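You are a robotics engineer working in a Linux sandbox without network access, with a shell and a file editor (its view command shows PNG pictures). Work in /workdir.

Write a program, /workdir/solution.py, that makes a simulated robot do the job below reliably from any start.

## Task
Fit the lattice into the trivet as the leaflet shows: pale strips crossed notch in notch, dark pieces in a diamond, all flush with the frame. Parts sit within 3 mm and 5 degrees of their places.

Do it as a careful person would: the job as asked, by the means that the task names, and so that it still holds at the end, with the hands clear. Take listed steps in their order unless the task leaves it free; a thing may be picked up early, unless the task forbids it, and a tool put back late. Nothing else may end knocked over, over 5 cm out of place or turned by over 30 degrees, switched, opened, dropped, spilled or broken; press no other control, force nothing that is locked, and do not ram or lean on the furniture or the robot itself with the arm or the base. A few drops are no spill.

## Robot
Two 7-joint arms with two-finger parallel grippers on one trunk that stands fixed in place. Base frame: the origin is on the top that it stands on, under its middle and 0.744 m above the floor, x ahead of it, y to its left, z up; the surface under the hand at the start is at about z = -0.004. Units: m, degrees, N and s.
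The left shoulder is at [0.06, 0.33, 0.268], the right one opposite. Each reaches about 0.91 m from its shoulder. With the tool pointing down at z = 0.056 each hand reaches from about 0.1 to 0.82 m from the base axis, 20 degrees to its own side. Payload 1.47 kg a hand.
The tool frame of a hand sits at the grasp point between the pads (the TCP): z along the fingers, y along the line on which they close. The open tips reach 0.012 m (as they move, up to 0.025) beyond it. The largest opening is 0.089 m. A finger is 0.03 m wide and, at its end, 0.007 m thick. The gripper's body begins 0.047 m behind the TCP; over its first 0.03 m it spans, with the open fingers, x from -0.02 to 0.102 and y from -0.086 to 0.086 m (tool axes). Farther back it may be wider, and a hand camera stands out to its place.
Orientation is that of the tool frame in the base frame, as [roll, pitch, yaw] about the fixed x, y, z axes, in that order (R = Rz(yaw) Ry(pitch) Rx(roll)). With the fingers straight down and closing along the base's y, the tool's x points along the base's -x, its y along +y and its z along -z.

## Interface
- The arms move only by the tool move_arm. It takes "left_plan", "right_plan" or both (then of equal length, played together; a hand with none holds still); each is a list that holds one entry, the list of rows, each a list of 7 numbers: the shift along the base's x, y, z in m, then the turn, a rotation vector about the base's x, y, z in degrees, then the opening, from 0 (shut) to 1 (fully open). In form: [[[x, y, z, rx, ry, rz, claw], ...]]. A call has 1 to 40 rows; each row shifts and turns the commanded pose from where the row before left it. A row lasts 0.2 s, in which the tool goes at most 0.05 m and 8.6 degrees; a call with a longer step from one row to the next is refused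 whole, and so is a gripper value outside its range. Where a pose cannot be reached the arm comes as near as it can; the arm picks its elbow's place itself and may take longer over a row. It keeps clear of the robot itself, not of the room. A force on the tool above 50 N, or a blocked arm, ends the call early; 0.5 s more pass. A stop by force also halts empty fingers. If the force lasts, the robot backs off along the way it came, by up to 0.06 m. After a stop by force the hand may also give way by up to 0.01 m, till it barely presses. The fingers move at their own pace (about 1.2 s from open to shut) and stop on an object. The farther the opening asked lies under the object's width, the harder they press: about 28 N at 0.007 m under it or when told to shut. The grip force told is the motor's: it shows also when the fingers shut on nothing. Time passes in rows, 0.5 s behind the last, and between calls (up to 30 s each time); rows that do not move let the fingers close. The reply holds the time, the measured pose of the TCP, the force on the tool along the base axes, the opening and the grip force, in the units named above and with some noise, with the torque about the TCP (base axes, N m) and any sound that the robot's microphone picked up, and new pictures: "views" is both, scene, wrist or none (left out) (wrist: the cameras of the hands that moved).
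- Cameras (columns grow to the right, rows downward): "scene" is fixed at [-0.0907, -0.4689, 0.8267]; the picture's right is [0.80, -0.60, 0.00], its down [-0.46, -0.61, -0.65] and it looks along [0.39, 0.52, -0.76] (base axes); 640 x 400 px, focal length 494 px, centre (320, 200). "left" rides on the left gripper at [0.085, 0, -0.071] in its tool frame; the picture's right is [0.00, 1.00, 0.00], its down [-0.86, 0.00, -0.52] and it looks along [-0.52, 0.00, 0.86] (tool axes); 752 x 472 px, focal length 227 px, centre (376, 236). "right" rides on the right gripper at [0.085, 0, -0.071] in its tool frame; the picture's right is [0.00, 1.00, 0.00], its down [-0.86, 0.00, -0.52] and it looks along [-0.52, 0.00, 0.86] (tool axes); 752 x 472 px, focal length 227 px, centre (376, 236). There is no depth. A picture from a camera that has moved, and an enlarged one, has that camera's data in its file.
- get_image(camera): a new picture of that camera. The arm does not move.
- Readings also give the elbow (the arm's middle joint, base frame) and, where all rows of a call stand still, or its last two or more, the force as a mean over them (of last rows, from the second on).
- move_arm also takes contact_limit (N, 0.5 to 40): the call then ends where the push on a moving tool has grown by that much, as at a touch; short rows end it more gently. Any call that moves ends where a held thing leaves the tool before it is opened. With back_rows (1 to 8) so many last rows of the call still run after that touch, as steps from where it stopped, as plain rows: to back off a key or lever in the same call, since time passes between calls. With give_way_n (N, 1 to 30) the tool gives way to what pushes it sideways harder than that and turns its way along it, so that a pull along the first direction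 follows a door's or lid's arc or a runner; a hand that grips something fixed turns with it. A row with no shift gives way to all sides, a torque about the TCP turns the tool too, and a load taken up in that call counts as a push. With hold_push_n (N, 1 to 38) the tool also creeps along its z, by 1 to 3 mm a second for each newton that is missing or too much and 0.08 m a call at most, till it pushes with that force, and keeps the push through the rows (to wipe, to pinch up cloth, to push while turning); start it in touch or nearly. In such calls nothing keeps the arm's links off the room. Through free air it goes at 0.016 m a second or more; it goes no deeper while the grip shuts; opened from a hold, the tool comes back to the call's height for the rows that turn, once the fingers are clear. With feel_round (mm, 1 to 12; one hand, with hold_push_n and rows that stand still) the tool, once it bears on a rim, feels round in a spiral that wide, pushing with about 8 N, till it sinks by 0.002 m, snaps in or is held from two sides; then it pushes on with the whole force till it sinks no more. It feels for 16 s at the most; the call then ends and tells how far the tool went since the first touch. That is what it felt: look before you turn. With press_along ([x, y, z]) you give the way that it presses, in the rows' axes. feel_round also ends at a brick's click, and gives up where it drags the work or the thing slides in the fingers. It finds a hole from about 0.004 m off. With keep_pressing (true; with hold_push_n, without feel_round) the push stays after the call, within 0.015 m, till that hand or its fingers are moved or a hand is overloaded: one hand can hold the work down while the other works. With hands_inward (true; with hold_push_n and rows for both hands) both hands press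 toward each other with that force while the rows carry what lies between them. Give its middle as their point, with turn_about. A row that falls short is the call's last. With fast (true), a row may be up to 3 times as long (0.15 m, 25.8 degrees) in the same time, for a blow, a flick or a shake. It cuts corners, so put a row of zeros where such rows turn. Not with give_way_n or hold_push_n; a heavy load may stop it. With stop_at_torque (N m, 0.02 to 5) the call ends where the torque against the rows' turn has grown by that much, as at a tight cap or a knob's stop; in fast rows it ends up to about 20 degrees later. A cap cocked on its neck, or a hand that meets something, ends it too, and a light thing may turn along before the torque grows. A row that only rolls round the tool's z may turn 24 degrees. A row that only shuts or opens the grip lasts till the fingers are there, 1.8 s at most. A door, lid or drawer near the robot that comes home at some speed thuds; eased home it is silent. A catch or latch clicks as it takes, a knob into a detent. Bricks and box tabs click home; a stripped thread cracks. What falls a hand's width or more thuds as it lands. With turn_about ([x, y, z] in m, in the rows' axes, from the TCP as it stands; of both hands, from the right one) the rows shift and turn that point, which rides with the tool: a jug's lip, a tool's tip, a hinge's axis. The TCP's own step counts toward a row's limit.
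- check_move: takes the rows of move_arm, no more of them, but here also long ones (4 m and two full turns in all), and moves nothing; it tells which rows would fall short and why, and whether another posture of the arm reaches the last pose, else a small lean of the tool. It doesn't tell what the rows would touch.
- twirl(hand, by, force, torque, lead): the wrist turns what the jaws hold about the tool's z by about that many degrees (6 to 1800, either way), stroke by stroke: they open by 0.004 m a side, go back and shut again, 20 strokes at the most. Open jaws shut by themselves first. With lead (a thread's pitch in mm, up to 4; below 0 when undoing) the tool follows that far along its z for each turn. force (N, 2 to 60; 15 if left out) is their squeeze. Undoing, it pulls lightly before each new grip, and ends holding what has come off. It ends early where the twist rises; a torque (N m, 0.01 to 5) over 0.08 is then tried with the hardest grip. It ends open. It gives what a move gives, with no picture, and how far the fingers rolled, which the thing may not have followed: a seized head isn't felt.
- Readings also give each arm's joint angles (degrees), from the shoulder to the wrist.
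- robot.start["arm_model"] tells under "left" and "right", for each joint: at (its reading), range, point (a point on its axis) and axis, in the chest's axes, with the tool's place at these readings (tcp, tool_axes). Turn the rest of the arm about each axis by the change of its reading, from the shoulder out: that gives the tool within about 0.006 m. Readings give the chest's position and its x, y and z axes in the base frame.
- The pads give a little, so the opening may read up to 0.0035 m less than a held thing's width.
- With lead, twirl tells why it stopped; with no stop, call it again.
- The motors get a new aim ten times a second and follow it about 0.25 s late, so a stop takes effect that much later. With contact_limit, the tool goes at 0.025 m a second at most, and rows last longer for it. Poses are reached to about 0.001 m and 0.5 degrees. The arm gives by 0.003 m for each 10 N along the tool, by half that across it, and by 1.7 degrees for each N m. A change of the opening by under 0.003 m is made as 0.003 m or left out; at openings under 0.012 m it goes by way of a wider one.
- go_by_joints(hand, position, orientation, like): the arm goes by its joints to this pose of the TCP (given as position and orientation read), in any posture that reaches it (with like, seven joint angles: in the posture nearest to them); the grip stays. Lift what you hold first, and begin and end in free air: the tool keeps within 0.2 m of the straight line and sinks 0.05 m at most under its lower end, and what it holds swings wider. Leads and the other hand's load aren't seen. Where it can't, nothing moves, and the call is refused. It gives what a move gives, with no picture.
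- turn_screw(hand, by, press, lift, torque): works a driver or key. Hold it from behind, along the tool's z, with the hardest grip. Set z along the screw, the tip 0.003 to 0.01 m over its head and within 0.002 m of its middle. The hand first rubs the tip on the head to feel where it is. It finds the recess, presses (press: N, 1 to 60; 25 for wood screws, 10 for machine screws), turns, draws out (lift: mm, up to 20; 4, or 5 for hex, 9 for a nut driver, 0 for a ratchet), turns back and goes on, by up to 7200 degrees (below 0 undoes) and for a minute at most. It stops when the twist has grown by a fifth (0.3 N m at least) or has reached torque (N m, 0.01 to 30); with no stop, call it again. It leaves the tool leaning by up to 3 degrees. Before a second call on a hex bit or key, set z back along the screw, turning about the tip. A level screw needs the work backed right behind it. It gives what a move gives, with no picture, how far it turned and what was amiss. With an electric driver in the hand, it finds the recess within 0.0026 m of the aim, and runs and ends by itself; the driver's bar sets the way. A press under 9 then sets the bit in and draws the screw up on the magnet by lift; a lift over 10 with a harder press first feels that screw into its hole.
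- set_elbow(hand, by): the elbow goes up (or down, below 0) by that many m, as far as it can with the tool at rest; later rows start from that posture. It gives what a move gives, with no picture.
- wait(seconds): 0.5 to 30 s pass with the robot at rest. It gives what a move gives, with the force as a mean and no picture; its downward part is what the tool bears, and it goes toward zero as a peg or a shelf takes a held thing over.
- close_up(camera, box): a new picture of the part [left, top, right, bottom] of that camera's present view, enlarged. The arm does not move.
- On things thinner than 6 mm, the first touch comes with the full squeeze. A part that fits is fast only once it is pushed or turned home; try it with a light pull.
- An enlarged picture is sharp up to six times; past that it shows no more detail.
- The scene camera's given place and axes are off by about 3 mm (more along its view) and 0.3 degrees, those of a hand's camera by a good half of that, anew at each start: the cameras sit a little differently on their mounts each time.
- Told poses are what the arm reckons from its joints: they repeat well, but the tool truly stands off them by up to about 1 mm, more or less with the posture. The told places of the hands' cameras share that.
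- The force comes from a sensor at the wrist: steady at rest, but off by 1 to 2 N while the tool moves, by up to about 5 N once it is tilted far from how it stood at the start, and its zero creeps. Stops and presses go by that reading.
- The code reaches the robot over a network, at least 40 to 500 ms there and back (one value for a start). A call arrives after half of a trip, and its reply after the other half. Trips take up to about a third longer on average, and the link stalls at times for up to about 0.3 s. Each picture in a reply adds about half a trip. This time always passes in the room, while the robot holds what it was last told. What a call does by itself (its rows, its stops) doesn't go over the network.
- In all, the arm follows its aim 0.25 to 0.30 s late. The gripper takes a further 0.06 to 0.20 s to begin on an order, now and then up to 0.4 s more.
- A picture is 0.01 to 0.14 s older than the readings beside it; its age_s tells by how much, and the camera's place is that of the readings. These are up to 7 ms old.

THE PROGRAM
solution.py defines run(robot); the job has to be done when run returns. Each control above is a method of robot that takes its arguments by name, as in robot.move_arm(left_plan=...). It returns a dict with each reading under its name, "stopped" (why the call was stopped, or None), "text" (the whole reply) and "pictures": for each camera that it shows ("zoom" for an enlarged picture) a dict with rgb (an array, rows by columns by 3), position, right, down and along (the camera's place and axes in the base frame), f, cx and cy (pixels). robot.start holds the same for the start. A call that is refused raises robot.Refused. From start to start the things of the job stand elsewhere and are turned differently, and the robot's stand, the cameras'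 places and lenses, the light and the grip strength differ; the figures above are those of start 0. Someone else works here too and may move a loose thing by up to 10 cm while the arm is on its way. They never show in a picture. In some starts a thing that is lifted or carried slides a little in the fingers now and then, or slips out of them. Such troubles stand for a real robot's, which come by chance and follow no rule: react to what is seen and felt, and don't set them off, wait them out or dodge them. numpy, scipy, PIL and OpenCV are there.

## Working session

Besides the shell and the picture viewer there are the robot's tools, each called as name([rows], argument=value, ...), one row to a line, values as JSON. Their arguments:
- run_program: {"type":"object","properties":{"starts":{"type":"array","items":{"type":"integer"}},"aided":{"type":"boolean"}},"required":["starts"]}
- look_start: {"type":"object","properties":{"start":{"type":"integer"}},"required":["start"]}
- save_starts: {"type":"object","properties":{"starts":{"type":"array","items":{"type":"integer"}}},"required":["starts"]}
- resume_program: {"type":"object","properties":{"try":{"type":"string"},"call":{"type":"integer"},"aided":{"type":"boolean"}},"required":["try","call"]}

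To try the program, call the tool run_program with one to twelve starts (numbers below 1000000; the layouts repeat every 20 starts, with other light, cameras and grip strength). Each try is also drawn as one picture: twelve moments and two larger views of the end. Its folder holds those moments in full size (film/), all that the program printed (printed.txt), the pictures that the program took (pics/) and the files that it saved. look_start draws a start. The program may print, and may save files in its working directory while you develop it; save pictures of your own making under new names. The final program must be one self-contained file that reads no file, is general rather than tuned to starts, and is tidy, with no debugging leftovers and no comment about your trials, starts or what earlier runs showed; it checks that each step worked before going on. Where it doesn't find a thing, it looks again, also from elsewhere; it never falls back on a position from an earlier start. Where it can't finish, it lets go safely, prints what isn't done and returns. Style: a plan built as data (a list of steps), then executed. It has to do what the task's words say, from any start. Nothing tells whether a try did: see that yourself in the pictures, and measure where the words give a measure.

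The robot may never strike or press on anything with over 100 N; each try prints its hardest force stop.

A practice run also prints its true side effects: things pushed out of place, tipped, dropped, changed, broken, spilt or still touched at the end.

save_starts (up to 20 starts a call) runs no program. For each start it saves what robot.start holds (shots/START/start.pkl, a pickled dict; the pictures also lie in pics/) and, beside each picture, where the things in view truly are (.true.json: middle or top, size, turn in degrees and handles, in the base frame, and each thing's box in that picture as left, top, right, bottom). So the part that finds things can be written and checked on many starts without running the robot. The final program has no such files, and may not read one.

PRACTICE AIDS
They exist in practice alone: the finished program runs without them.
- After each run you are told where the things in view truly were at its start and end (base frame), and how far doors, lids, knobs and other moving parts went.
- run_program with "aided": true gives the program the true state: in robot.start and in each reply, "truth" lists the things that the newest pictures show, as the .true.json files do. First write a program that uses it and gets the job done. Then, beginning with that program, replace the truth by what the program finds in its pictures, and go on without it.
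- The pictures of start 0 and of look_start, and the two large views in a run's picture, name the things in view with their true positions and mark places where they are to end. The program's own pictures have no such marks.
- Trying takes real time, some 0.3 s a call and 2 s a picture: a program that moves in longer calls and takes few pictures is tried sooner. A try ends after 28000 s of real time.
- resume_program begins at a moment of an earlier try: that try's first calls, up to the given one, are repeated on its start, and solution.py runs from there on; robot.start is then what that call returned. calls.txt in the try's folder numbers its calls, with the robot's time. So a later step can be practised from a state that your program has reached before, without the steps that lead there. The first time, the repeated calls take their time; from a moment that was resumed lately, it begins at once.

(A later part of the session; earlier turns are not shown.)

```bash
cd /workdir && sed -n 391,860p solution.py
```

```text
    limit = math.ceil(span.max()) + 1
    steps = np.arange(-limit, limit + 0.1, 0.5)
    profiles = view.colours(pixels[:, None] + normal[:, None] * steps[:, None])
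    change = (profiles[:, :-4] - profiles[:, 4:]) / (profiles.mean((1, 2), keepdims=True) + 40)
    strength = np.linalg.norm(change, axis=2) if contrast is None else change @ contrast
    left, middle, right = strength[:, :-2], strength[:, 1:-1], strength[:, 2:]
    steps = steps[3:-3]
    peaks = (middle >= left) & (middle > right) & (middle > 0.035) & (np.abs(steps) <= span)
    merit = np.where(peaks, np.sqrt(np.abs(middle)) * np.exp(-(steps / span) ** 2), 0)
    pick = np.arange(len(points)), merit.argmax(1)
    bend = np.minimum(left[pick] - 2 * middle[pick] + right[pick], -1e-6)
    offset = steps[pick[1]] + (0.25 * (left[pick] - right[pick]) / bend).clip(-0.25, 0.25)
    found = pixels + normal * offset[:, None] - view.centre
    planes = np.column_stack([normal, -(normal * found).sum(1) / view.focal])
    return points, planes / np.linalg.norm(planes, axis=1, keepdims=True), merit[pick] > 0


def align(views, shape, place, spread, reaches, contrast=None, hidden=None, start=None):
    """Fits parameters so that the shape's edges fall on those of the views.

    place(step, view) is the shape's pose in that view's camera. The parameters are
    expected within their spread of zero, and edges are sought within each reach (mm) in turn.
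    """
    spread = np.maximum(spread, 1e-4)
    step = np.zeros(len(spread)) if start is None else np.array(start, float)
    for reach in reaches:
        matches = [match_edges(view, shape, place(step, view), reach * MM, contrast, hidden) for view in views]

        def misses(trial):
            return np.concatenate([(carry(place(trial, view), points[found]) * planes[found]).sum(1)
                                   for view, (points, planes, found) in zip(views, matches)]) / MM

        noise = max(reach / 3, 0.2)
        slopes = np.column_stack([(misses(step + 0.01 * e) - misses(step)) / 0.01 for e in np.eye(len(step))])
        for _ in range(4):
            miss = misses(step)
            weighted = slopes.T / (noise ** 2 + miss ** 2) / 2
            step = step - np.linalg.solve(weighted @ slopes + np.diag(spread ** -2),
                                          weighted @ miss + step / spread ** 2)
    matched = np.concatenate([found for _, _, found in matches])
    matched[matched] = np.abs(misses(step)) < 0.6 * reaches[-1]
    return Fit(step, np.vstack([points for points, _, _ in matches]), matched)


def locate(views, shape, guess, spread, reaches, contrast=None, hidden=None, slack=0.0):
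    """Refines a shape's pose in the base frame; each camera may be off sideways by the slack (mm)."""
    offsets = {view: 6 + 2 * index for index, view in enumerate(views)} if slack else {}

    def place(step, view):
        offset = step[offsets[view]:][:2] if slack else (0, 0)
        return between(view.camera, shift(offset[0] * MM, offset[1] * MM) @ guess @ nudge(step))

    fit = align(views, shape, place, [*spread, *[slack] * 2 * len(offsets)], reaches, contrast, hidden)
    return guess @ nudge(fit.step), fit


class Grid:
    """Square cells on a level plane, onto which views are laid."""

    def __init__(self, origin, half, cell):
        self.origin, self.cell = origin, cell
        self.xs, self.ys = (np.arange(-size, size, cell) for size in half)

    def points(self, z=0.0):
        xs, ys = np.meshgrid(self.xs, self.ys, indexing="ij")
        return carry(self.origin, np.stack([xs, ys, np.full_like(xs, z)], -1))

    def pose_at(self, index, yaw, z=0.0):
        return self.origin @ shift(self.xs[index[0]], self.ys[index[1]], z) @ spin(z=yaw)

    def ruler(self, radius, yaw):
        """Distances along and across a direction for a square patch of cells."""
        count = math.ceil(radius / self.cell)
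        xs, ys = np.mgrid[-count:count + 1, -count:count + 1] * self.cell
        cos, sin = math.cos(math.radians(yaw)), math.sin(math.radians(yaw))
        return np.abs(xs * cos + ys * sin), np.abs(ys * cos - xs * sin)


def correlate(image, weights):
    return cv2.filter2D(image.astype(np.float32), -1, weights.astype(np.float32), borderType=cv2.BORDER_CONSTANT)


def spot_frame(view):
    """A first guess of the frame: a wooden square with blue all round it."""
    grid = Grid(shift(0.38, 0, FRAME_HEIGHT * MM), (0.33, 0.45), 0.003)
    pixels = view.project(grid.points())
    wood = ((warmth(view.colours(pixels)) - 0.05) / 0.15).clip(0, 1)
    wood = np.where(view.shows(pixels), wood, 0.5)
    best = (-np.inf, None)
    for yaw in range(-45, 45, 3):
        ring = np.maximum(*grid.ruler(0.21, yaw)) / (FRAME_OUTER * MM)
        inside, around = (ring > 0.7) & (ring < 1), (ring > 1) & (ring < 1.3)
        score = correlate(wood, inside / inside.sum() - around / around.sum())
        index = np.unravel_index(score.argmax(), score.shape)
        best = max(best, (score[index], grid.pose_at(index, yaw)), key=lambda entry: entry[0])
    return best[1]


# ---------------------------------------------------------------- the kit and its loose parts

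PALE = 1.25
BOARD_TINT = np.array([0.92, 1.0, 1.05], np.float32)


@dataclass(eq=False)
class Part:
    """A strip or a piece; its pose is in the frame's axes, or in the tool's while it is held."""
    kind: str
    place: np.ndarray
    support: float = 1.0
    fallen: bool = False
    tried: bool = False

    @property
    def upright(self):
        return abs(self.place[2, 2]) > 0.8


class Kit:
    """The models of the kit's parts at the size that was measured."""

    def __init__(self, unit):
        self.unit = unit
        self.rim = Rim(unit)
        self.walls = frame_points(unit)
        self.solid = {"strip": strip_solid(unit), "piece": piece_solid(unit)}
        self.half_length = {"strip": STRIP_LENGTH / 2 * unit, "piece": PIECE_LENGTH / 2 * unit}
        self.half_height = HEIGHT / 2 * unit
        self.half_thick = THICK / 2 * unit
        self.board = -FRAME_HEIGHT * unit

    def before_board(self, points, eye):
        """Which points (in the frame's axes) are seen against the bare board."""
        flat = points.reshape(-1, 3)
        rays = flat - eye

        def landing(z):
            return np.abs(eye + rays * ((z - eye[2]) / rays[:, 2:]))[:, :2] / self.unit

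        clear = (landing(self.board) < np.array(BOARD_HALF) - 2).all(1)
        for z in np.linspace(self.board, 0, 4):
            clear &= landing(z).max(1) > FRAME_OUTER + 1.5
        return clear.reshape(points.shape[:-1])

    def spine(self, part):
        half = self.half_length[part.kind] - self.half_thick
        return carry(part.place, np.outer(np.linspace(-half, half, round(half / MM)), [1, 0, 0]))

    def section(self, part):
        """Half the width and half the height of a part as it lies."""
        return np.abs(between(levelled(part.place), part.place)[1:3, 1:3]) @ (self.half_thick, self.half_height)

    def overlaps(self, part, others):
        """Whether a part claims the same room as one of the others."""
        for other in others:
            inside = np.abs(carry(np.linalg.inv(other.place), self.spine(part)))
            room = np.array([self.half_length[other.kind], self.half_thick, self.half_height]) + 3 * MM
            if (inside < room).all(1).mean() > 0.3:
                return True
        return False


def off_board(kit, frame):
    """A test for points of the base frame that an eye does not see against the bare board."""
    to_frame = np.linalg.inv(frame)
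    return lambda points, eye: ~kit.before_board(carry(to_frame, points), carry(to_frame, eye))


def board_colour(kit, frame, views):
    points = Grid(np.eye(4), np.array(BOARD_HALF) * kit.unit, 0.012).points(kit.board)
    colours = []
    for view in views:
        pixels = view.project(carry(frame, points))
        usable = view.shows(pixels) & kit.before_board(points, between(frame, view.camera)[:3, 3])
        colours.append(view.colours(pixels)[usable])
    colours = np.vstack(colours)
    return np.median(colours[warmth(colours) <= np.median(warmth(colours))], axis=0)


def wood_on_board(kit, frame, views, grid, height):
    """Per cell, whether all views that could see the board through it see wood instead."""
    points = grid.points(kit.board + height)
    wood = np.full(points.shape[:2], np.nan)
    for view in views:
        pixels = view.project(carry(frame, points))
        usable = view.shows(pixels) & kit.before_board(points, between(frame, view.camera)[:3, 3])
        if usable.sum() > 500:
            warm = warmth(view.colours(pixels))
            share = ((warm - np.percentile(warm[usable], 35) - 0.07) / 0.12).clip(0, 1)
            wood = np.fmin(wood, np.where(usable, share, np.nan))
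    return wood


def bar_peaks(grid, wood, half_length, half_width):
    """Scores, cells and directions at which a bar of that size stands out, best first."""
    known, wood = np.isfinite(wood), np.nan_to_num(wood)
    best, best_yaw = np.zeros(wood.shape), np.zeros(wood.shape)
    for yaw in np.arange(0, 180, 0.15 / half_length):
        along, across = grid.ruler(half_length + 0.015, yaw)
        core = (along < half_length - 2 * MM) & (across < half_width - MM)
        sides = (along < half_length) & (np.abs(across - half_width - 4.5 * MM) < 2 * MM)
        ends = (np.abs(along - half_length - 5 * MM) < 3 * MM) & (across < half_width)
        filled = correlate(wood, core / core.sum()) / correlate(known, core / core.sum()).clip(0.6)
        score = filled - correlate(wood, 0.55 * sides / sides.sum() + 0.25 * ends / ends.sum())
        best_yaw[score > best] = yaw
        best = np.maximum(best, score)
    peaks = map(tuple, np.argwhere((best > 0.45) & (best >= cv2.dilate(best, np.ones((7, 7))))))
    return sorted(((best[index], index, best_yaw[index]) for index in peaks), reverse=True)


def outline_fit(kit, frame, views, part, reaches, slack=0.0):
    """The part after fitting its outline against the board."""
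    spread = [3, 3, 0.2, 0.1, 0.5, 4] if part.upright else [3, 1, 3, 1, 4, 2]
    found, fit = locate(views, kit.solid[part.kind], frame @ part.place, spread, reaches,
                        AGAINST_BOARD[part.kind], off_board(kit, frame), slack)
    support = min(2 * fit.support - 0.95, fit.support_at_ends(kit.half_length[part.kind]) + 0.15)
    return Part(part.kind, between(frame, found), support)


def best_views(views, points, count=3):
    """The views that show most of the points, from nearest by."""
    def merit(view):
        return view.shows(view.project(points)).mean() / np.linalg.norm(points.mean(0) - view.camera[:3, 3])

    return sorted(views, key=merit, reverse=True)[:count]


def paleness(kit, frame, views, part):
    """How bright the part's top is against the board."""
    top = kit.spine(part) + UP * (kit.half_height if part.upright else kit.half_thick)
    ratios = []
    for view in views:
        pixels = view.project(carry(frame, top))
        ratios += list(view.colours(pixels[None])[0, view.shows(pixels), 1] / board_colour(kit, frame, [view])[1])
    return np.median(ratios) if ratios else np.nan


def with_notches_right(kit, frame, views, strip):
    """The strip's pose, turned over if its notches are on the other edge."""
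    def gaps(side):
        points = box((-PITCH, 0, PITCH), (0,), (side * (HEIGHT / 2 - 1.5),))[:, None] + box((0, -9, 9), (0,), (0,))
        changes = []
        for view in views:
            pixels = view.project(carry(frame @ strip.place, points * kit.unit))
            colours = view.colours(pixels)
            change = np.linalg.norm(colours[:, 1:] - colours[:, :1], axis=2).min(1) / colours[:, 1:].mean((1, 2))
            changes += list(change[view.shows(pixels).all(1)])
        return np.median(changes) if changes else 0.0

    if strip.upright:
        top = np.sign(strip.place[2, 2])
        right = (gaps(top) > 0.15) == (top > 0)
    else:
        right = gaps(1) > gaps(-1)
    return strip if right else Part("strip", strip.place @ spin(x=180), strip.support)


def parts_on_board(kit, frame, views, middle, half):
    """The strips and pieces that the views show on the board, within a rectangle."""
    grid = Grid(shift(*middle), half, 1.5 * MM)
    stances = [(kit.half_thick, kit.half_height, np.eye(4)), (kit.half_height, kit.half_thick, spin(x=90))]
    woods = [wood_on_board(kit, frame, views, grid, 1.6 * half_height) for _, half_height, _ in stances]
    parts = []
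    for kind in ("strip", "piece"):
        candidates = []
        for wood, (half_width, half_height, stance) in zip(woods, stances):
            for score, index, yaw in bar_peaks(grid, wood, kit.half_length[kind], half_width)[:30]:
                part = Part(kind, grid.pose_at(index, yaw, kit.board + half_height + MM) @ stance)
                sure = parts + [other for _, other in candidates if other.support > 0.85]
                near = best_views(views, carry(frame, kit.spine(part)))
                if kit.overlaps(part, sure) or (paleness(kit, frame, near, part) > PALE) != (kind == "strip"):
                    continue
                if kind == "strip":
                    part = with_notches_right(kit, frame, near, outline_fit(kit, frame, near, part, (5, 4, 3), 0.7))
                part = outline_fit(kit, frame, near, part, (5, 4, 3, 2, 2), 0.7)
                candidates.append((part.support + score / 2, part))
        for _, part in sorted(candidates, key=lambda candidate: -candidate[0]):
            on_board = (np.abs(part.place[:2, 3]) < np.array(BOARD_HALF) * kit.unit - 4 * MM).all()
            if part.support > 0.65 and on_board and not kit.overlaps(part, parts):
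                parts.append(part)
    return parts


def held_pose(kit, view, kind, held):
    """The pose of a held part in the tool's axes, from its outline against the board."""
    hand, pinch = view.hand, shift(z=TIP - 0.004)
    spread = [0.5 if kind == "strip" else 0.15, 0.4, 2, 0, 0.1, 0.3]

    def moved(step):
        return pinch @ nudge(step) @ between(pinch, held)

    fit = align([view], kit.solid[kind], lambda step, _: between(hand.mount, moved(step)),
                spread, (3, 2, 1.5, 1, 0.7), AGAINST_BOARD[kind], off_board(kit, hand.frame))
    return moved(fit.step)


# ---------------------------------------------------------------- parts that have fallen

SURFACES = ("table", "board", "wall", "rim", "floor", "strip", "piece")
BINS = 40


def square(half, *heights):
    return box((-half, half), (-half, half), heights)


def expected_surfaces(kit, frame, view, known):
    """For each pixel, the index of the surface that it would show if only the known parts were there."""
    def covers(points):
        mask = np.zeros(view.free.shape, np.uint8)
        corners = (view.project(carry(frame, points)).clip(-2e4, 2e4) - 0.5) * 8
        return cv2.fillConvexPoly(mask, cv2.convexHull(corners.astype(np.int32)), 1, shift=3) > 0

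    board = box(*(np.linspace(-half, half, 20) * kit.unit for half in BOARD_HALF), (kit.board,))
    inner, outer = FRAME_INNER * kit.unit, FRAME_OUTER * kit.unit
    mouth = covers(square(inner, 0))
    layers = [("board", covers(board[carry(between(view.camera, frame), board)[:, 2] > 0.02])),
              ("wall", covers(square(outer, 0, kit.board))),
              ("rim", covers(square(outer, 0)) & ~mouth),
              ("floor", covers(square(inner, -2 * kit.half_height)) & mouth)]
    for tops, kind in itertools.product((False, True), ("strip", "piece")):
        for lump in (carry(p.place, lump) for p in known if p.kind == kind for lump in kit.solid[kind].lumps):
            layers.append((kind, covers(lump[lump[:, 2] > lump[:, 2].mean()] if tops else lump)))
    surfaces = np.zeros(view.free.shape, np.uint8)
    for name, mask in layers:
        surfaces[mask] = SURFACES.index(name)
    return surfaces


def colour_bins(rgb):
    red, green, blue = np.log(rgb + 8).transpose(2, 0, 1)
    shares = np.array([(green - 2.6) / 3.1, (red - green + 0.4) / 1.25, (green - blue + 0.4) / 1.4])
    return np.ravel_multi_index((shares * BINS).astype(int), (BINS,) * 3, mode="clip")


def surface_colours(kit, frame, views, known):
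    """The log likelihood of each colour on each of the surfaces, as these views show them."""
    counts = np.zeros((len(SURFACES), BINS ** 3))
    for view in views:
        surfaces = expected_surfaces(kit, frame, view, known)
        inner = (cv2.morphologyEx(surfaces, cv2.MORPH_GRADIENT, np.ones((5, 5))) == 0) & (view.free > 0)
        np.add.at(counts, (surfaces[inner], colour_bins(view.rgb)[inner]), 1)
    counts = gaussian_filter(counts.reshape(-1, BINS, BINS, BINS), (0, 1.5, 1, 1)).reshape(counts.shape)
    return np.log(counts / (counts.sum(1, keepdims=True) + 1) + 2e-5).astype(np.float32)


def odds_of(kind, colours, view, surfaces):
    """For each pixel, from -1 to 1, whether it shows such a part rather than what is expected there."""
    likely = colours[:, colour_bins(view.rgb)]
    near = [cv2.dilate((surfaces == index).astype(np.uint8), np.ones((7, 7))) for index in range(len(SURFACES))]
    odds = likely[SURFACES.index(kind)] - np.where(near, likely, -np.inf).max(0)
    return cv2.medianBlur(odds.clip(-1, 1), 5) * view.free


def odds_at(view, odds, points):
    pixels = view.project(points).astype(np.float32) - 0.5
    return cv2.remap(odds, pixels, None, cv2.INTER_LINEAR, borderMode=cv2.BORDER_CONSTANT)


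def bar_axes(bars):
    """The axes of bars that are given as x, y, z, roll, pitch and yaw."""
    return Rotation.from_euler("xyz", bars[..., 3:], degrees=True).as_matrix()


def bar_scores(frame, odds, half, bars):
    """The odds summed over each bar's silhouettes; a bar that is clearly seen edge-on gets about 1."""
    along = np.linspace(-0.98, 0.98, 16)
    samples = np.vstack([box(along, (-1, 1), (-0.85, 0, 0.85)), box(along, (0,), (-1, 1))])
    axes = frame[:3, :3] @ bar_axes(bars)
    middles = carry(frame, bars[:, :3])
    points = middles[:, None] + samples * half @ axes.transpose(0, 2, 1)
    total = 0
    for view in odds:
        sight = np.einsum("nij,ni->nj", axes, view.camera[:3, 3] - middles)
        facing = (sight @ np.trunc(samples).T / np.linalg.norm(sight, axis=1, keepdims=True)).clip(0)
        total += (odds_at(view, odds[view], points) * facing).sum(1)
    return total / len(along) / len(odds)


def bar_through(kit, frame, odds, kind, seeds):
    """The part that best covers the odds, bred from bars through pairs of seed points."""
    half = np.array([kit.half_length[kind], kit.half_thick, kit.half_height])
    chance = np.random.default_rng(0)
    a, b = chance.choice(seeds, (2, 1500))
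    yaws = np.degrees(np.arctan2(b[:, 1] - a[:, 1], b[:, 0] - a[:, 0]))
    bars = np.column_stack([(a + b) / 2, chance.uniform(0, 180, len(a)), chance.normal(0, 0.5 / half[0], len(a)), yaws])
    scatter = np.array([MM, MM, MM, 6, 0.06 / half[0], 0.06 / half[0]])
    for size in np.geomspace(4, 0.3, 15):
        best = bars[np.argsort(-bar_scores(frame, odds, half, bars))[:40]]
        bars = np.vstack([best, best.repeat(15, 0) + chance.normal(0, size * scatter, (600, 6))])
    return Part(kind, pose(bar_axes(best[0]), best[0, :3]), bar_scores(frame, odds, half, best[:1])[0], fallen=True)


def fallen_part(kit, frame, views, known, kind):
    """A part of that kind besides the known ones, wherever and however it lies; None if none shows."""
    def odds_in(near, colours):
        return {view: odds_of(kind, colours, view, expected_surfaces(kit, frame, view, known)) for view in near}

    odds = odds_in(views, surface_colours(kit, frame, views, known))
    grid = Grid(np.eye(4), np.array(BOARD_HALF) * kit.unit + 0.02, 0.004)
    cells = np.vstack([grid.points(z) for z in np.arange(kit.board - 0.006, 0.02, 0.0045)])
    votes = sum(odds_at(view, odds[view], carry(frame, cells)) for view in views)
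    votes += cv2.blur(votes.clip(0), (3, 3))
    finds = []
    for _ in range(4):
        around = np.linalg.norm(cells - cells.reshape(-1, 3)[votes.argmax()], axis=2) < 2 * kit.half_length[kind]
        seeds = cells[around][np.argsort(-votes[around])[:60]]
        near = best_views(views, carry(frame, seeds), 5)
        finds.append((bar_through(kit, frame, {view: odds[view] for view in near}, kind, seeds), near))
        votes[around] = -np.inf
    part, near = max(finds, key=lambda find: find[0].support)
    if part.support < 0.3:
        return None
    odds = odds_in(near, surface_colours(kit, frame, near, [*known, part]))
    part = bar_through(kit, frame, odds, kind, kit.spine(part))
    fits = [locate(near, kit.solid[kind], frame @ part.place @ spin(x=roll), [2, 2, 2, 15, 4, 4], (3, 2, 2, 1.5, 1, 1),
                   slack=0.5) for roll in (-20, 0, 20, 160, 180, 200)]
    part.place = between(frame, max(fits, key=lambda entry: entry[1].support)[0])
    return part

# ---------------------------------------------------------------- a hand

class Hand:
    """One arm with its gripper and camera.

    aim is the pose that was last commanded, load the part in the fingers (its pose in the
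    tool's axes), and frame the trivet's pose as this arm reckons it.
    """

    def __init__(self, robot, side):
        self.robot, self.side = robot, side
        self.sign = 1 if side == "left" else -1
        self.readings = robot.start
        self.aim = self.measured
        self.opening = self.width
        self.load = None
        picture = robot.start["pictures"][side]
        axes = camera_axes(picture) @ CAMERA_AXES.T
        self.told_camera = axes.T @ (picture["position"] - self.aim[:3, 3])
        self.mount = pose(CAMERA_AXES, self.told_camera)
        self.gains = np.ones(3, np.float32)
        self.frame = None
        self.parked = False

    def reading(self, name):
        return np.array(self.readings[f"{self.side}_{name}"], float)

    @property
    def measured(self):
        axes = Rotation.from_euler("xyz", self.reading("orientation"), degrees=True).as_matrix()
        return pose(axes, self.reading("position"))

    @property
    def width(self):
        return float(self.reading("grip_width"))

    def wrist_angle(self, tool):
        """Roughly the last joint's angle at a pose; at +-180 the camera faces the shoulder."""
        x, y, _ = self.from_shoulder(tool[:3, 3])
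        return self.sign * (lean_and_yaw(tool[:3, :3])[1] - math.degrees(math.atan2(y, x))) % 360 - 180

    def from_shoulder(self, point):
        """The level way from the arm's own base to a point."""
        return np.array([point[0] - SHOULDER[0], point[1] - self.sign * SHOULDER[1], 0])

    def strain(self, tool):
        """A cost that rises as the wrist nears its limit or the camera nears the arm's own base."""
        wrist = abs(self.wrist_angle(tool))
        gap = np.linalg.norm(self.from_shoulder(carry(tool, (0.1, 0, -0.08))))
        return wrist / 200 + max(0, wrist - 140) + max(0, 0.16 - gap) / MM
```

```bash
cd /workdir && sed -n 860,1292p solution.py
```

```text
        return wrist / 200 + max(0, wrist - 140) + max(0, 0.16 - gap) / MM

    def stretch(self, tool):
        """How far the wrist is from the middle of its reach."""
        return abs(np.linalg.norm(self.from_shoulder(carry(tool, (0, 0, TIP - WRIST_TO_TIP)))) - EASY_REACH)

    def within_reach(self, tool):
        """The pose, leaned outward about the fingertips where the elbow could not fold far enough."""
        way = self.from_shoulder(tool[:3, 3])
        lean = math.degrees(max(0, INNER_REACH - np.linalg.norm(way)) / WRIST_TO_TIP)
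        return about(carry(tool, (0, 0, TIP)), np.cross(UP, way) / np.linalg.norm(way) * lean) @ tool

    def yaw_change(self, goal):
        """The turn about the vertical toward a pose, taken the way that the wrist can go."""
        change = lean_and_yaw(goal[:3, :3])[1] - lean_and_yaw(self.aim[:3, :3])[1]
        if np.linalg.norm(turn_of(between(self.aim, goal)[:3, :3])) < 20:
            return (change + 180) % 360 - 180
        wanted = self.sign * (self.wrist_angle(goal) - self.reading("joint angles")[6])
        return change + 360 * round((wanted - change) / 360)

    def call(self, control, **arguments):
        try:
            return control(**arguments)
        except self.robot.Refused as refusal:
            raise Failed(f"the robot refused a call: {refusal}") from refusal

    def play(self, rows, **limits):
        """Sends rows; returns whether all of them ran."""
        self.parked = False
        for first in range(0, len(rows), 40):
            plan = [[*map(float, row), self.opening / MAX_OPENING] for row in rows[first:first + 40]]
            self.readings = self.call(self.robot.move_arm, **{f"{self.side}_plan": [plan]}, **limits)
            stopped = self.readings["stopped"] or ""
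            if stopped:
                self.aim = self.measured
            if self.load and ("left the tool" in stopped or self.width < THICK * MM / 2):
                self.load = None
                raise Failed("the part slipped out of the fingers")
            if stopped:
                return False
        return True

    def glide(self, goal, pace=0.035, **limits):
        """Moves on a straight line, by at most pace a row; returns whether it arrived."""
        lean, yaw = lean_and_yaw(self.aim[:3, :3])
        tilt, swing = lean_and_yaw(goal[:3, :3])[0] - lean, self.yaw_change(goal)
        way = goal[:3, 3] - self.aim[:3, 3]
        count = math.ceil(max(np.linalg.norm(way) / pace, (abs(swing) + np.linalg.norm(tilt)) / 8, 1))
        shares = np.linspace(0, 1, count + 1)
        if count > 3 and not limits:
            shares = np.interp(np.arange(count + 3), [0, 1, 2, count, count + 1, count + 2],
                               np.array([0, 0.3, 1, count - 1, count - 0.3, count]) / count)
        axes = [turn(lean + tilt * s) @ turn(UP * (yaw + swing * s)) @ DOWNWARD for s in shares]
        rows = [[*way * share, *turn_of(b @ a.T)] for share, a, b in zip(np.diff(shares), axes, axes[1:])]
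        start, self.aim = self.aim, goal.copy()
        arrived = self.play(rows, **limits)
        if not arrived and "as much as was asked" in self.readings["stopped"]:
            share = (self.measured - start)[:3, 3] @ way / (way @ way)
            self.aim = pose(goal[:3, :3], start[:3, 3] + way * share)
        return arrived

    def error(self, goal):
        """How far the measured pose is from a goal, in m and degrees."""
        off = between(goal, self.measured)
        return np.linalg.norm(off[:3, 3]), np.linalg.norm(turn_of(off[:3, :3]))

    def go(self, goal, pace=0.035):
        """Moves through free air and makes sure of having arrived; after a stop it only goes on upward."""
        for _ in range(2):
            self.glide(goal, pace)
            distance, angle = self.error(goal)
            if distance < 2.5 * MM and angle < 1.5:
                self.aim = goal @ nudge(step_of(between(goal, self.measured)) / 5)
                return
            self.aim = self.measured
            if self.readings["stopped"] and goal[2, 3] - self.aim[2, 3] < 0.9 * distance:
                break
        raise Failed(f"the {self.side} hand did not get where it should")

    def untwist(self):
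        """Brings the elbow back over the shoulder if it has drifted round; the tool ends where it was."""
        if abs(self.reading("joint angles")[0]) > 50:
            where = {name: self.reading(name).tolist() for name in ("position", "orientation")}
            with contextlib.suppress(self.robot.Refused):
                self.readings = self.robot.go_by_joints(hand=self.side, like=UPRIGHT_POSTURE, **where)
                self.aim = self.measured

    def feel(self, goal, force, pace=0.002):
        """Moves slowly till it meets that force; returns whether the way was free."""
        free = self.glide(goal, pace, contact_limit=force)
        if free and "out of reach" in self.readings["text"]:
            self.aim = self.measured
            raise Failed(f"the {self.side} hand does not reach that far")
        return free

    def wiggle_down(self, depth, radius=2 * MM, turns=3):
        """Sinks by the depth, the second half of it in a widening spiral."""
        shares = np.linspace(0, 1, 8 * turns + 1)
        angles = 2 * math.pi * turns * shares
        spiral = np.column_stack([radius * shares * np.cos(angles), radius * shares * np.sin(angles),
                                  -depth * (1 + shares) / 2])
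        path = np.vstack([(0, 0, 0), spiral, (0, 0, -depth)])
        self.aim = shift(z=-depth) @ self.aim
        self.play([[*row, 0, 0, 0] for row in np.diff(path, axis=0)])

    def set_opening(self, opening):
        self.opening = opening
        self.play([[0] * 6])

    def let_go(self, opening):
        self.load = None
        self.set_opening(opening)

    def view(self, middle=(376, 236), zoom=1.0):
        half = np.array([376, 236]) / zoom
        middle = np.clip(middle, half, [752, 472] - half)
        corners = [float(value) for value in (*(middle - half), *(middle + half))]
        return View(self.call(self.robot.close_up, camera=self.side, box=corners)["pictures"]["zoom"], self)

    def view_of(self, points, margin=10):
        """The closest picture that holds these points of the base frame."""
        local = carry(np.linalg.inv(self.measured @ self.mount), points)
        lens = self.robot.start["pictures"][self.side]
        pixels = local[:, :2] / np.maximum(local[:, 2:], 0.01) * lens["f"] + [lens["cx"], lens["cy"]]
        low, high = pixels.min(0).clip(0) - margin, pixels.max(0).clip(None, [752, 472]) + margin
        return self.view((low + high) / 2, float(np.clip(([752, 472] / (high - low)).min(), 1.05, 6)))


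# ---------------------------------------------------------------- the job

TRIES = 14
LOOK_OPENING = 0.014
NARROW_OPENING = 0.012
FLUSH = 0.0012
LIGHT_PRESSES = (3, 8)
FIRM_PRESSES = (3, 8, 16, 28)
ENTRY_SHIFTS = ((-0.2, 0), (-0.6, 0.7), (-0.6, -0.7), (0.6, 0))
TRAVEL_HEIGHT = 0.065
HANDOVER_GAP = 0.041
SURVEY = ((0.07, 0.0), (-0.07, 0.0), (-0.09, 0.15), (0.09, 0.15), (0.07, 0.30), (-0.07, 0.30))
ROUND_VIEWS = ((-0.10, -0.07, 90), (0.07, -0.10, 180), (0.07, 0.10, 180), (-0.03, 0.10, 225))
OVERLOOKS = ((0.33, 0.0, 0.28), (0.27, 0.08, 0.36), (0.40, -0.08, 0.36))


@dataclass(eq=False)
class Step:
    """One part to be fitted, with its seat in the frame (mm of the kit's proportions, degrees)."""
    name: str
    kind: str
    x: float
    y: float
    yaw: float
    notches: int = 0


def make_plan():
    """The leaflet's steps: lower strips, upper strips, then the diamond's left and right half."""
    lines = (PITCH, 0, -PITCH)
    plan = [Step(f"lower strip {n}", "strip", x, 0, 90, notches=1) for n, x in enumerate(lines, 1)]
    plan += [Step(f"upper strip {n}", "strip", 0, -y, 0, notches=-1) for n, y in enumerate(lines, 1)]
    near, far = PITCH / 2, (PITCH + THICK / 2 + FRAME_INNER) / 2
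    cells = ((far, near), (near, far), (-near, far), (-far, near))
    for half, side in (("left", 1), ("right", -1)):
        plan += [Step(f"{half} piece {n}", "piece", x, side * y, -45 * side * np.sign(x))
                 for n, (x, y) in enumerate(cells, 1)]
    return plan


@dataclass
class Grip:
    """A tool pose in a part's levelled axes, with the part's width there and how short the fingers may stop.

    A makeshift grip only serves to bring the part into the open.
    """
    tool: np.ndarray
    width: float
    opening: float
    spare: float
    cost: float
    makeshift: bool


def grips_on(kit, part, offsets, depths, margins, leans=None, by_ends=False, makeshift=False):
    """All grips from these choices (mm and degrees, each with its cost)."""
    half_length, (half_width, top) = kit.half_length[part.kind], kit.section(part)
    width, yaws = (2 * half_length, (90, 270)) if by_ends else (2 * half_width, (0, 180))
    leans = leans or {0: 0}
    for yaw, offset, depth, margin, lean in itertools.product(yaws, offsets, depths, margins, leans):
        tool = pointing_down((0, 0, top - depth * MM), yaw) @ spin(x=lean) @ shift(offset * MM, 0, -TIP)
        tool[2, 3] += part.place[2, 0] * np.clip(tool[0, 3], 0.009 - half_length, half_length - 0.009)
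        cost = offsets[offset] + depths[depth] + margins[margin] + leans[lean] + 18 * makeshift
        yield Grip(tool, width, max(width + margin * MM, NARROW_OPENING), max(depth - 6.5, 1.5) * MM, cost, makeshift)


def proper_grips(kit, part, step):
    """A standing part is taken by its faces; a lying one by its edges near an end, to be handed over."""
    if part.fallen:
        return
    if not part.upright:
        reach = min(HANDOVER_GAP, kit.half_length[part.kind] - 2 * MM)
        yield from grips_on(kit, part, {-reach / MM: 0, reach / MM: 1}, {THICK - 0.5: 0}, {8: 0, 4: 1})
        return
    mid_cell = PITCH / 2 * kit.unit / MM
    offsets = {0: {0: 0, 7: 2, -7: 3, 14: 5, -14: 7}, 1: {0: 0, 12: 1, 24: 2, 36: 5}, -1: {mid_cell: 0, 0: 6}}
    depths = {8: 0, 6.5: 2} if part.kind == "piece" else {9.5: 0, 8: 1, 6.5: 3}
    yield from grips_on(kit, part, offsets[step.notches], depths, {8: 0, 5.5: 1}, {0: 0, -14: 3, 14: 3})


def makeshift_grips(kit, part):
    """Any part may be taken as it lies anywhere along it, and a level piece also by its ends."""
    offsets = {share * kit.half_length[part.kind] / MM: 6 * abs(share) for share in np.linspace(-0.95, 0.95, 15)}
    depths = {9: 0, THICK - 0.5: 3} if part.fallen or part.upright else {THICK - 0.5: 0}
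    yield from grips_on(kit, part, offsets, depths, {10: 0, 5: 3}, makeshift=True)
    if part.kind == "piece" and abs(part.place[2, 0]) < 0.05:
        offsets = {offset: 2 + abs(offset) / 4 for offset in range(-12, 13, 4)}
        yield from grips_on(kit, part, offsets, depths, {8: 0, 4: 2}, by_ends=True, makeshift=True)


class Job:
    """The hands, with what is known of the kit.

    parts are the loose parts, done the steps that are done, bumps the points at which the
    fingers met something, and balked the parts as they lay when a grip on them failed.
    """

    def __init__(self, robot, plan):
        self.plan = plan
        self.left, self.right = Hand(robot, "left"), Hand(robot, "right")
        self.kit = None
        self.parts = []
        self.done = []
        self.bumps = []
        self.balked = []
        self.up_to_date = False

    def other(self, hand):
        return self.right if hand is self.left else self.left

    def park(self, hand):
        """Takes a hand out to its own side, clear of the board."""
        if hand.parked:
            return
        if not hand.load:
            hand.opening = LOOK_OPENING
        hand.go(pointing_down((0.33, hand.sign * 0.42, 0.28), hand.sign * 90))
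        if not hand.load:
            hand.untwist()
        hand.parked = True

    def find_frame(self, hand):
        """Finds the frame from high up, and sizes it with a second picture from nearer by."""
        rim = Rim(MM)
        for x, y, z in OVERLOOKS:
            hand.go(pointing_down((x, hand.sign * y, z), 0))
            views = [hand.view((376, 150), 1.4)]
            guess = spot_frame(views[0])

            def place(step, view):
                return between(view.camera, guess @ nudge(step)) @ pose(np.eye(3) * (1 + step[6] / 100))

            fit = align(views, rim, place, [20, 20, 0, 0, 0, 5, 8], (10, 6, 4, 2, 1.5), BRIGHTER)
            if fit.support < 0.3:
                continue
            hand.go(pointing_down(carry(guess @ nudge(fit.step), (0, 0, 0.17)), 0))
            views.append(hand.view((376, 150), 1.4))
            fit = align(views, rim, place, [20, 20, 20, 0, 0, 5, 8], (8, 5, 3, 2, 1.5), BRIGHTER, start=fit.step)
            if fit.support > 0.5:
                return guess @ nudge(fit.step), MM * (1 + fit.step[6] / 100), views
        raise Failed("the frame was not found")

    def calibrate(self, hand):
        """Finds the frame, its size and the camera's true place on the hand."""
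        self.park(self.other(hand))
        guess, unit, views = self.find_frame(hand)
        for yaw in (0, 90, 180):
            hand.go(guess @ pointing_down((0, 0, 0.08), hand.sign * yaw))
            views.append(hand.view((376, 190), 1.2))

        def mount(step):
            return shift(*step[7:9] * MM) @ pose(turn([*step[9:], 0]) @ CAMERA_AXES, hand.told_camera)

        def place(step, view):
            size = pose(np.eye(3) * (1 + step[6] / 100))
            return between(view.tool @ mount(step), guess @ nudge(step)) @ size

        spread = [10, 10, 10, 0, 0, 2, 3, 3, 3, 0.3, 0.3]
        fit = align(views, Rim(unit), place, spread, (5, 3, 2, 1, 0.7), BRIGHTER)
        if fit.support < 0.6:
            raise Failed("the frame is not seen clearly")
        unit *= 1 + fit.step[6] / 100
        self.kit = Kit((unit + self.kit.unit) / 2 if self.kit else unit)
        frame = guess @ nudge(fit.step)
        spot = frame @ pointing_down(np.array([-FRAME_OUTER - FRAME_INNER, PITCH, 0]) / 2 * unit, hand.sign * 90)
        hand.opening = 0.0
        hand.go(shift(z=TIP + 0.014) @ spot)
        if hand.feel(shift(z=TIP - 0.010) @ spot, 3):
            raise Failed("the frame's rim was not felt")
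        rise = hand.measured[2, 3] - TIP - frame[2, 3]
        hand.frame, hand.mount = shift(z=rise) @ frame, shift(z=-rise) @ mount(fit.step)
        colour = board_colour(self.kit, hand.frame, views)
        hand.gains = hand.gains * BOARD_TINT * colour[1] / colour
        hand.opening = LOOK_OPENING
        hand.go(shift(z=TIP + 0.08) @ spot)

    def awkwardness(self, hand, tool):
        """A cost for straining the arm and for nearing the leaflet, which leans back behind the board."""
        corners = carry(tool, np.vstack([box((-0.03, 0.03), (-0.07, 0.07), (-0.047, -0.15)),
                                         box((0.105,), (-0.03, 0.03), (-0.05, -0.12))]))
        limit = BOARD_HALF[0] * self.kit.unit + 0.02 + 0.48 * (corners[:, 2] - self.kit.board)
        gap = (limit - corners[:, 0])[np.abs(corners[:, 1]) < 0.25].min(initial=1.0)
        return hand.strain(hand.frame @ tool) + max(0, 10 - gap / MM) / 2

    def travel(self, hand, goal):
        """Goes to a pose in the frame's axes, above the parts, and turns only well clear of the leaflet."""
        start, end = between(hand.frame, hand.aim), goal.copy()
        stops = []
        for stop in (start, end):
            stop[2, 3] = max(stop[2, 3], TRAVEL_HEIGHT)
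            back = stop.copy()
            if abs(hand.yaw_change(hand.frame @ goal)) > 10:
                back[0, 3] = min(back[0, 3], 0.075)
            stops.append((stop, back))
        for stop in (*stops[0], *stops[1][::-1], goal):
            if np.abs(step_of(between(hand.aim, hand.frame @ stop))).max() > 1:
                hand.go(hand.frame @ stop)

    def frame_in_place(self):
        """Whether both hands know the frame, and it still stands there."""
        if self.left.frame is None:
            return False
        self.travel(self.left, pointing_down((0, 0, 0.12), 90))
        with contextlib.suppress(Failed):
            return np.abs(step_of(between(self.left.frame, self.measure_frame(self.left)))).max() < 3
        return False

    def survey(self, hand, misjudged):
        """Looks over the hand's half of the board and notes the loose parts there; returns the pictures."""
        self.park(self.other(hand))
        views = []
        for x, y in SURVEY:
            self.travel(hand, pointing_down((x, hand.sign * (y + 0.085), 0.21), hand.sign * 90))
            views.append(hand.view((376, 128), 1.85))
        found = parts_on_board(self.kit, hand.frame, views, (0, hand.sign * 0.195), (0.18, 0.245))
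        self.parts += [part for part in found
                       if not self.on_frame(part) and not self.kit.overlaps(part, self.parts + misjudged)]
        return views

    def search(self, hand, views):
        """Looks at the frame from four sides and notes missing parts, however they lie."""
        self.park(self.other(hand))
        for x, y, yaw in ROUND_VIEWS:
            eye = pointing_down((x, hand.sign * y, 0.28), hand.sign * yaw)
            self.travel(hand, eye @ shift(*-hand.told_camera))
            views.append(hand.view_of(carry(hand.frame, square(0.13, 0))))
        for kind in self.missing():
            part = fallen_part(self.kit, hand.frame, views, self.parts + self.seated(), kind)
            if part:
                self.parts.append(part)

    def missing(self):
        """The kinds of the parts that are neither fitted nor known to lie about."""
        needed = Counter(step.kind for step in self.plan if step not in self.done)
        return list((needed - Counter(part.kind for part in self.parts)).elements())

    def take_stock(self):
        """Finds the frame and all the loose parts anew; one that could not be gripped is taken to have fallen."""
        self.park(self.left)
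        self.park(self.right)
        if not self.frame_in_place():
            self.calibrate(self.right)
            self.calibrate(self.left)
        self.balked += [part for part in self.parts if part.tried]
        misjudged = [part for part in self.parts if part.tried and not part.fallen]
        self.parts = []
        views = {hand: self.survey(hand, misjudged) for hand in (self.left, self.right)}
        for hand in (self.left, self.right):
            if self.missing():
                self.search(hand, views[hand])

    def seated(self):
        return [Part(step.kind, self.seat(step)) for step in self.done]

    def obstacles(self, but=None):
        parts = [carry(part.place, self.kit.solid[part.kind].points)
                 for part in self.parts + self.seated() if part is not but]
        return np.vstack([self.kit.walls, *parts, *self.bumps])

    def seat(self, step):
        place = shift(step.x * self.kit.unit, step.y * self.kit.unit, -self.kit.half_height) @ spin(z=step.yaw)
        return place @ spin(x=180) if step.notches < 0 else place

    def best_grip(self, hand, part, step):
        """The grip that suits the arm, brings the notches the right way up and keeps clear of everything."""
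        level, obstacles = levelled(part.place), self.obstacles(but=part)
        grips = [*proper_grips(self.kit, part, step), *makeshift_grips(self.kit, part)]
        for grip in grips:
            grip.tool = between(hand.frame @ level, hand.within_reach(hand.frame @ level @ grip.tool))
            held = between(level @ grip.tool, part.place)
            notches = part.place[2, 2] if part.upright else 0 if grip.makeshift else self.offered_edge(hand, held)
            grip.cost += self.awkwardness(hand, level @ grip.tool)
            grip.cost += 20 * (not part.upright) + 70 * (notches * step.notches < 0)
        best = None
        for grip in sorted(grips, key=lambda grip: grip.cost):
            if best and grip.cost > best.cost:
                break
            room = min(clearance(level @ grip.tool, opening, obstacles) for opening in (grip.opening, grip.width))
            grip.cost += 4 * max(0, 2.5 - room / MM) + 20 * max(0, -room / MM)
            best = min(best or grip, grip, key=lambda grip: grip.cost)
        return best

    def sight(self, hand, part, grip):
        """Hovers over a part and measures its place anew."""
        hand.opening = grip.opening
        views = []
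        for height in (0.075,) if part.upright else (0.075, 0.035):
            self.travel(hand, shift(z=height) @ levelled(part.place) @ grip.tool)
            views.append(hand.view_of(carry(hand.frame @ part.place, self.kit.solid[part.kind].points), margin=25))
        seen = outline_fit(self.kit, hand.frame, views, part, (6, 4, 3, 2, 1.5))
        if seen.support < 0.55:
            raise Failed("the part is no longer where it was")
        part.place = seen.place

    def reach_down(self, hand, part, grip):
        """Lowers the open fingers round a part, and notes anything that they meet too early."""
        tool = hand.frame @ levelled(part.place) @ grip.tool @ shift(z=tip_retreat(grip.width))
        hand.go(tool @ shift(z=-0.03 if grip.makeshift else -0.02))
        if not hand.feel(tool if part.upright or grip.makeshift else tool @ shift(z=2 * MM), 3, pace=0.003):
            short = hand.measured[2, 3] - tool[2, 3]
            if short > grip.spare:
                self.bumps.append(carry(between(hand.frame, hand.measured), fingertips(grip.opening)))
                raise Failed("the fingers met something on the way down")

    def close_on(self, hand, kind, place, *widths):
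```

```bash
cd /workdir && cat runs/037_start68/pics/057_zoom.json; cat > /tmp/sheet.py <<'EOF'
import sys,glob,os
from PIL import Image,ImageDraw
d,lo,hi,out=sys.argv[1],int(sys.argv[2]),int(sys.argv[3]),sys.argv[4]
fs=sorted(glob.glob(f'/workdir/runs/{d}/pics/*_zoom.png'),key=lambda f:int(os.path.basename(f).split('_')[0]))[lo:hi]
W,H,C=200,128,10
S=Image.new('RGB',(W*C,H*((len(fs)+C-1)//C)))
for i,f in enumerate(fs):
    im=Image.open(f).convert('RGB'); im.thumbnail((W,H)); dr=ImageDraw.Draw(im); dr.rectangle((0,0,30,11),fill='black'); dr.text((1,0),os.path.basename(f).split('_')[0],fill='yellow')
    S.paste(im,(i%C*W,i//C*H))
S.save(out); print(len(fs),S.size)
EOF
python3 /tmp/sheet.py 037_start68 38 175 /tmp/s68.png
```

```text
{"position": [0.4423, -0.0395, 0.3147], "right": [0.9924, -0.1232, -0.0015], "down": [-0.1047, -0.8489, 0.518], "along": [-0.065, -0.5139, -0.8554], "f": 420.5, "cx": 376.0, "cy": 435.7, "age_s": 0.055}135 (2000, 1792)
```

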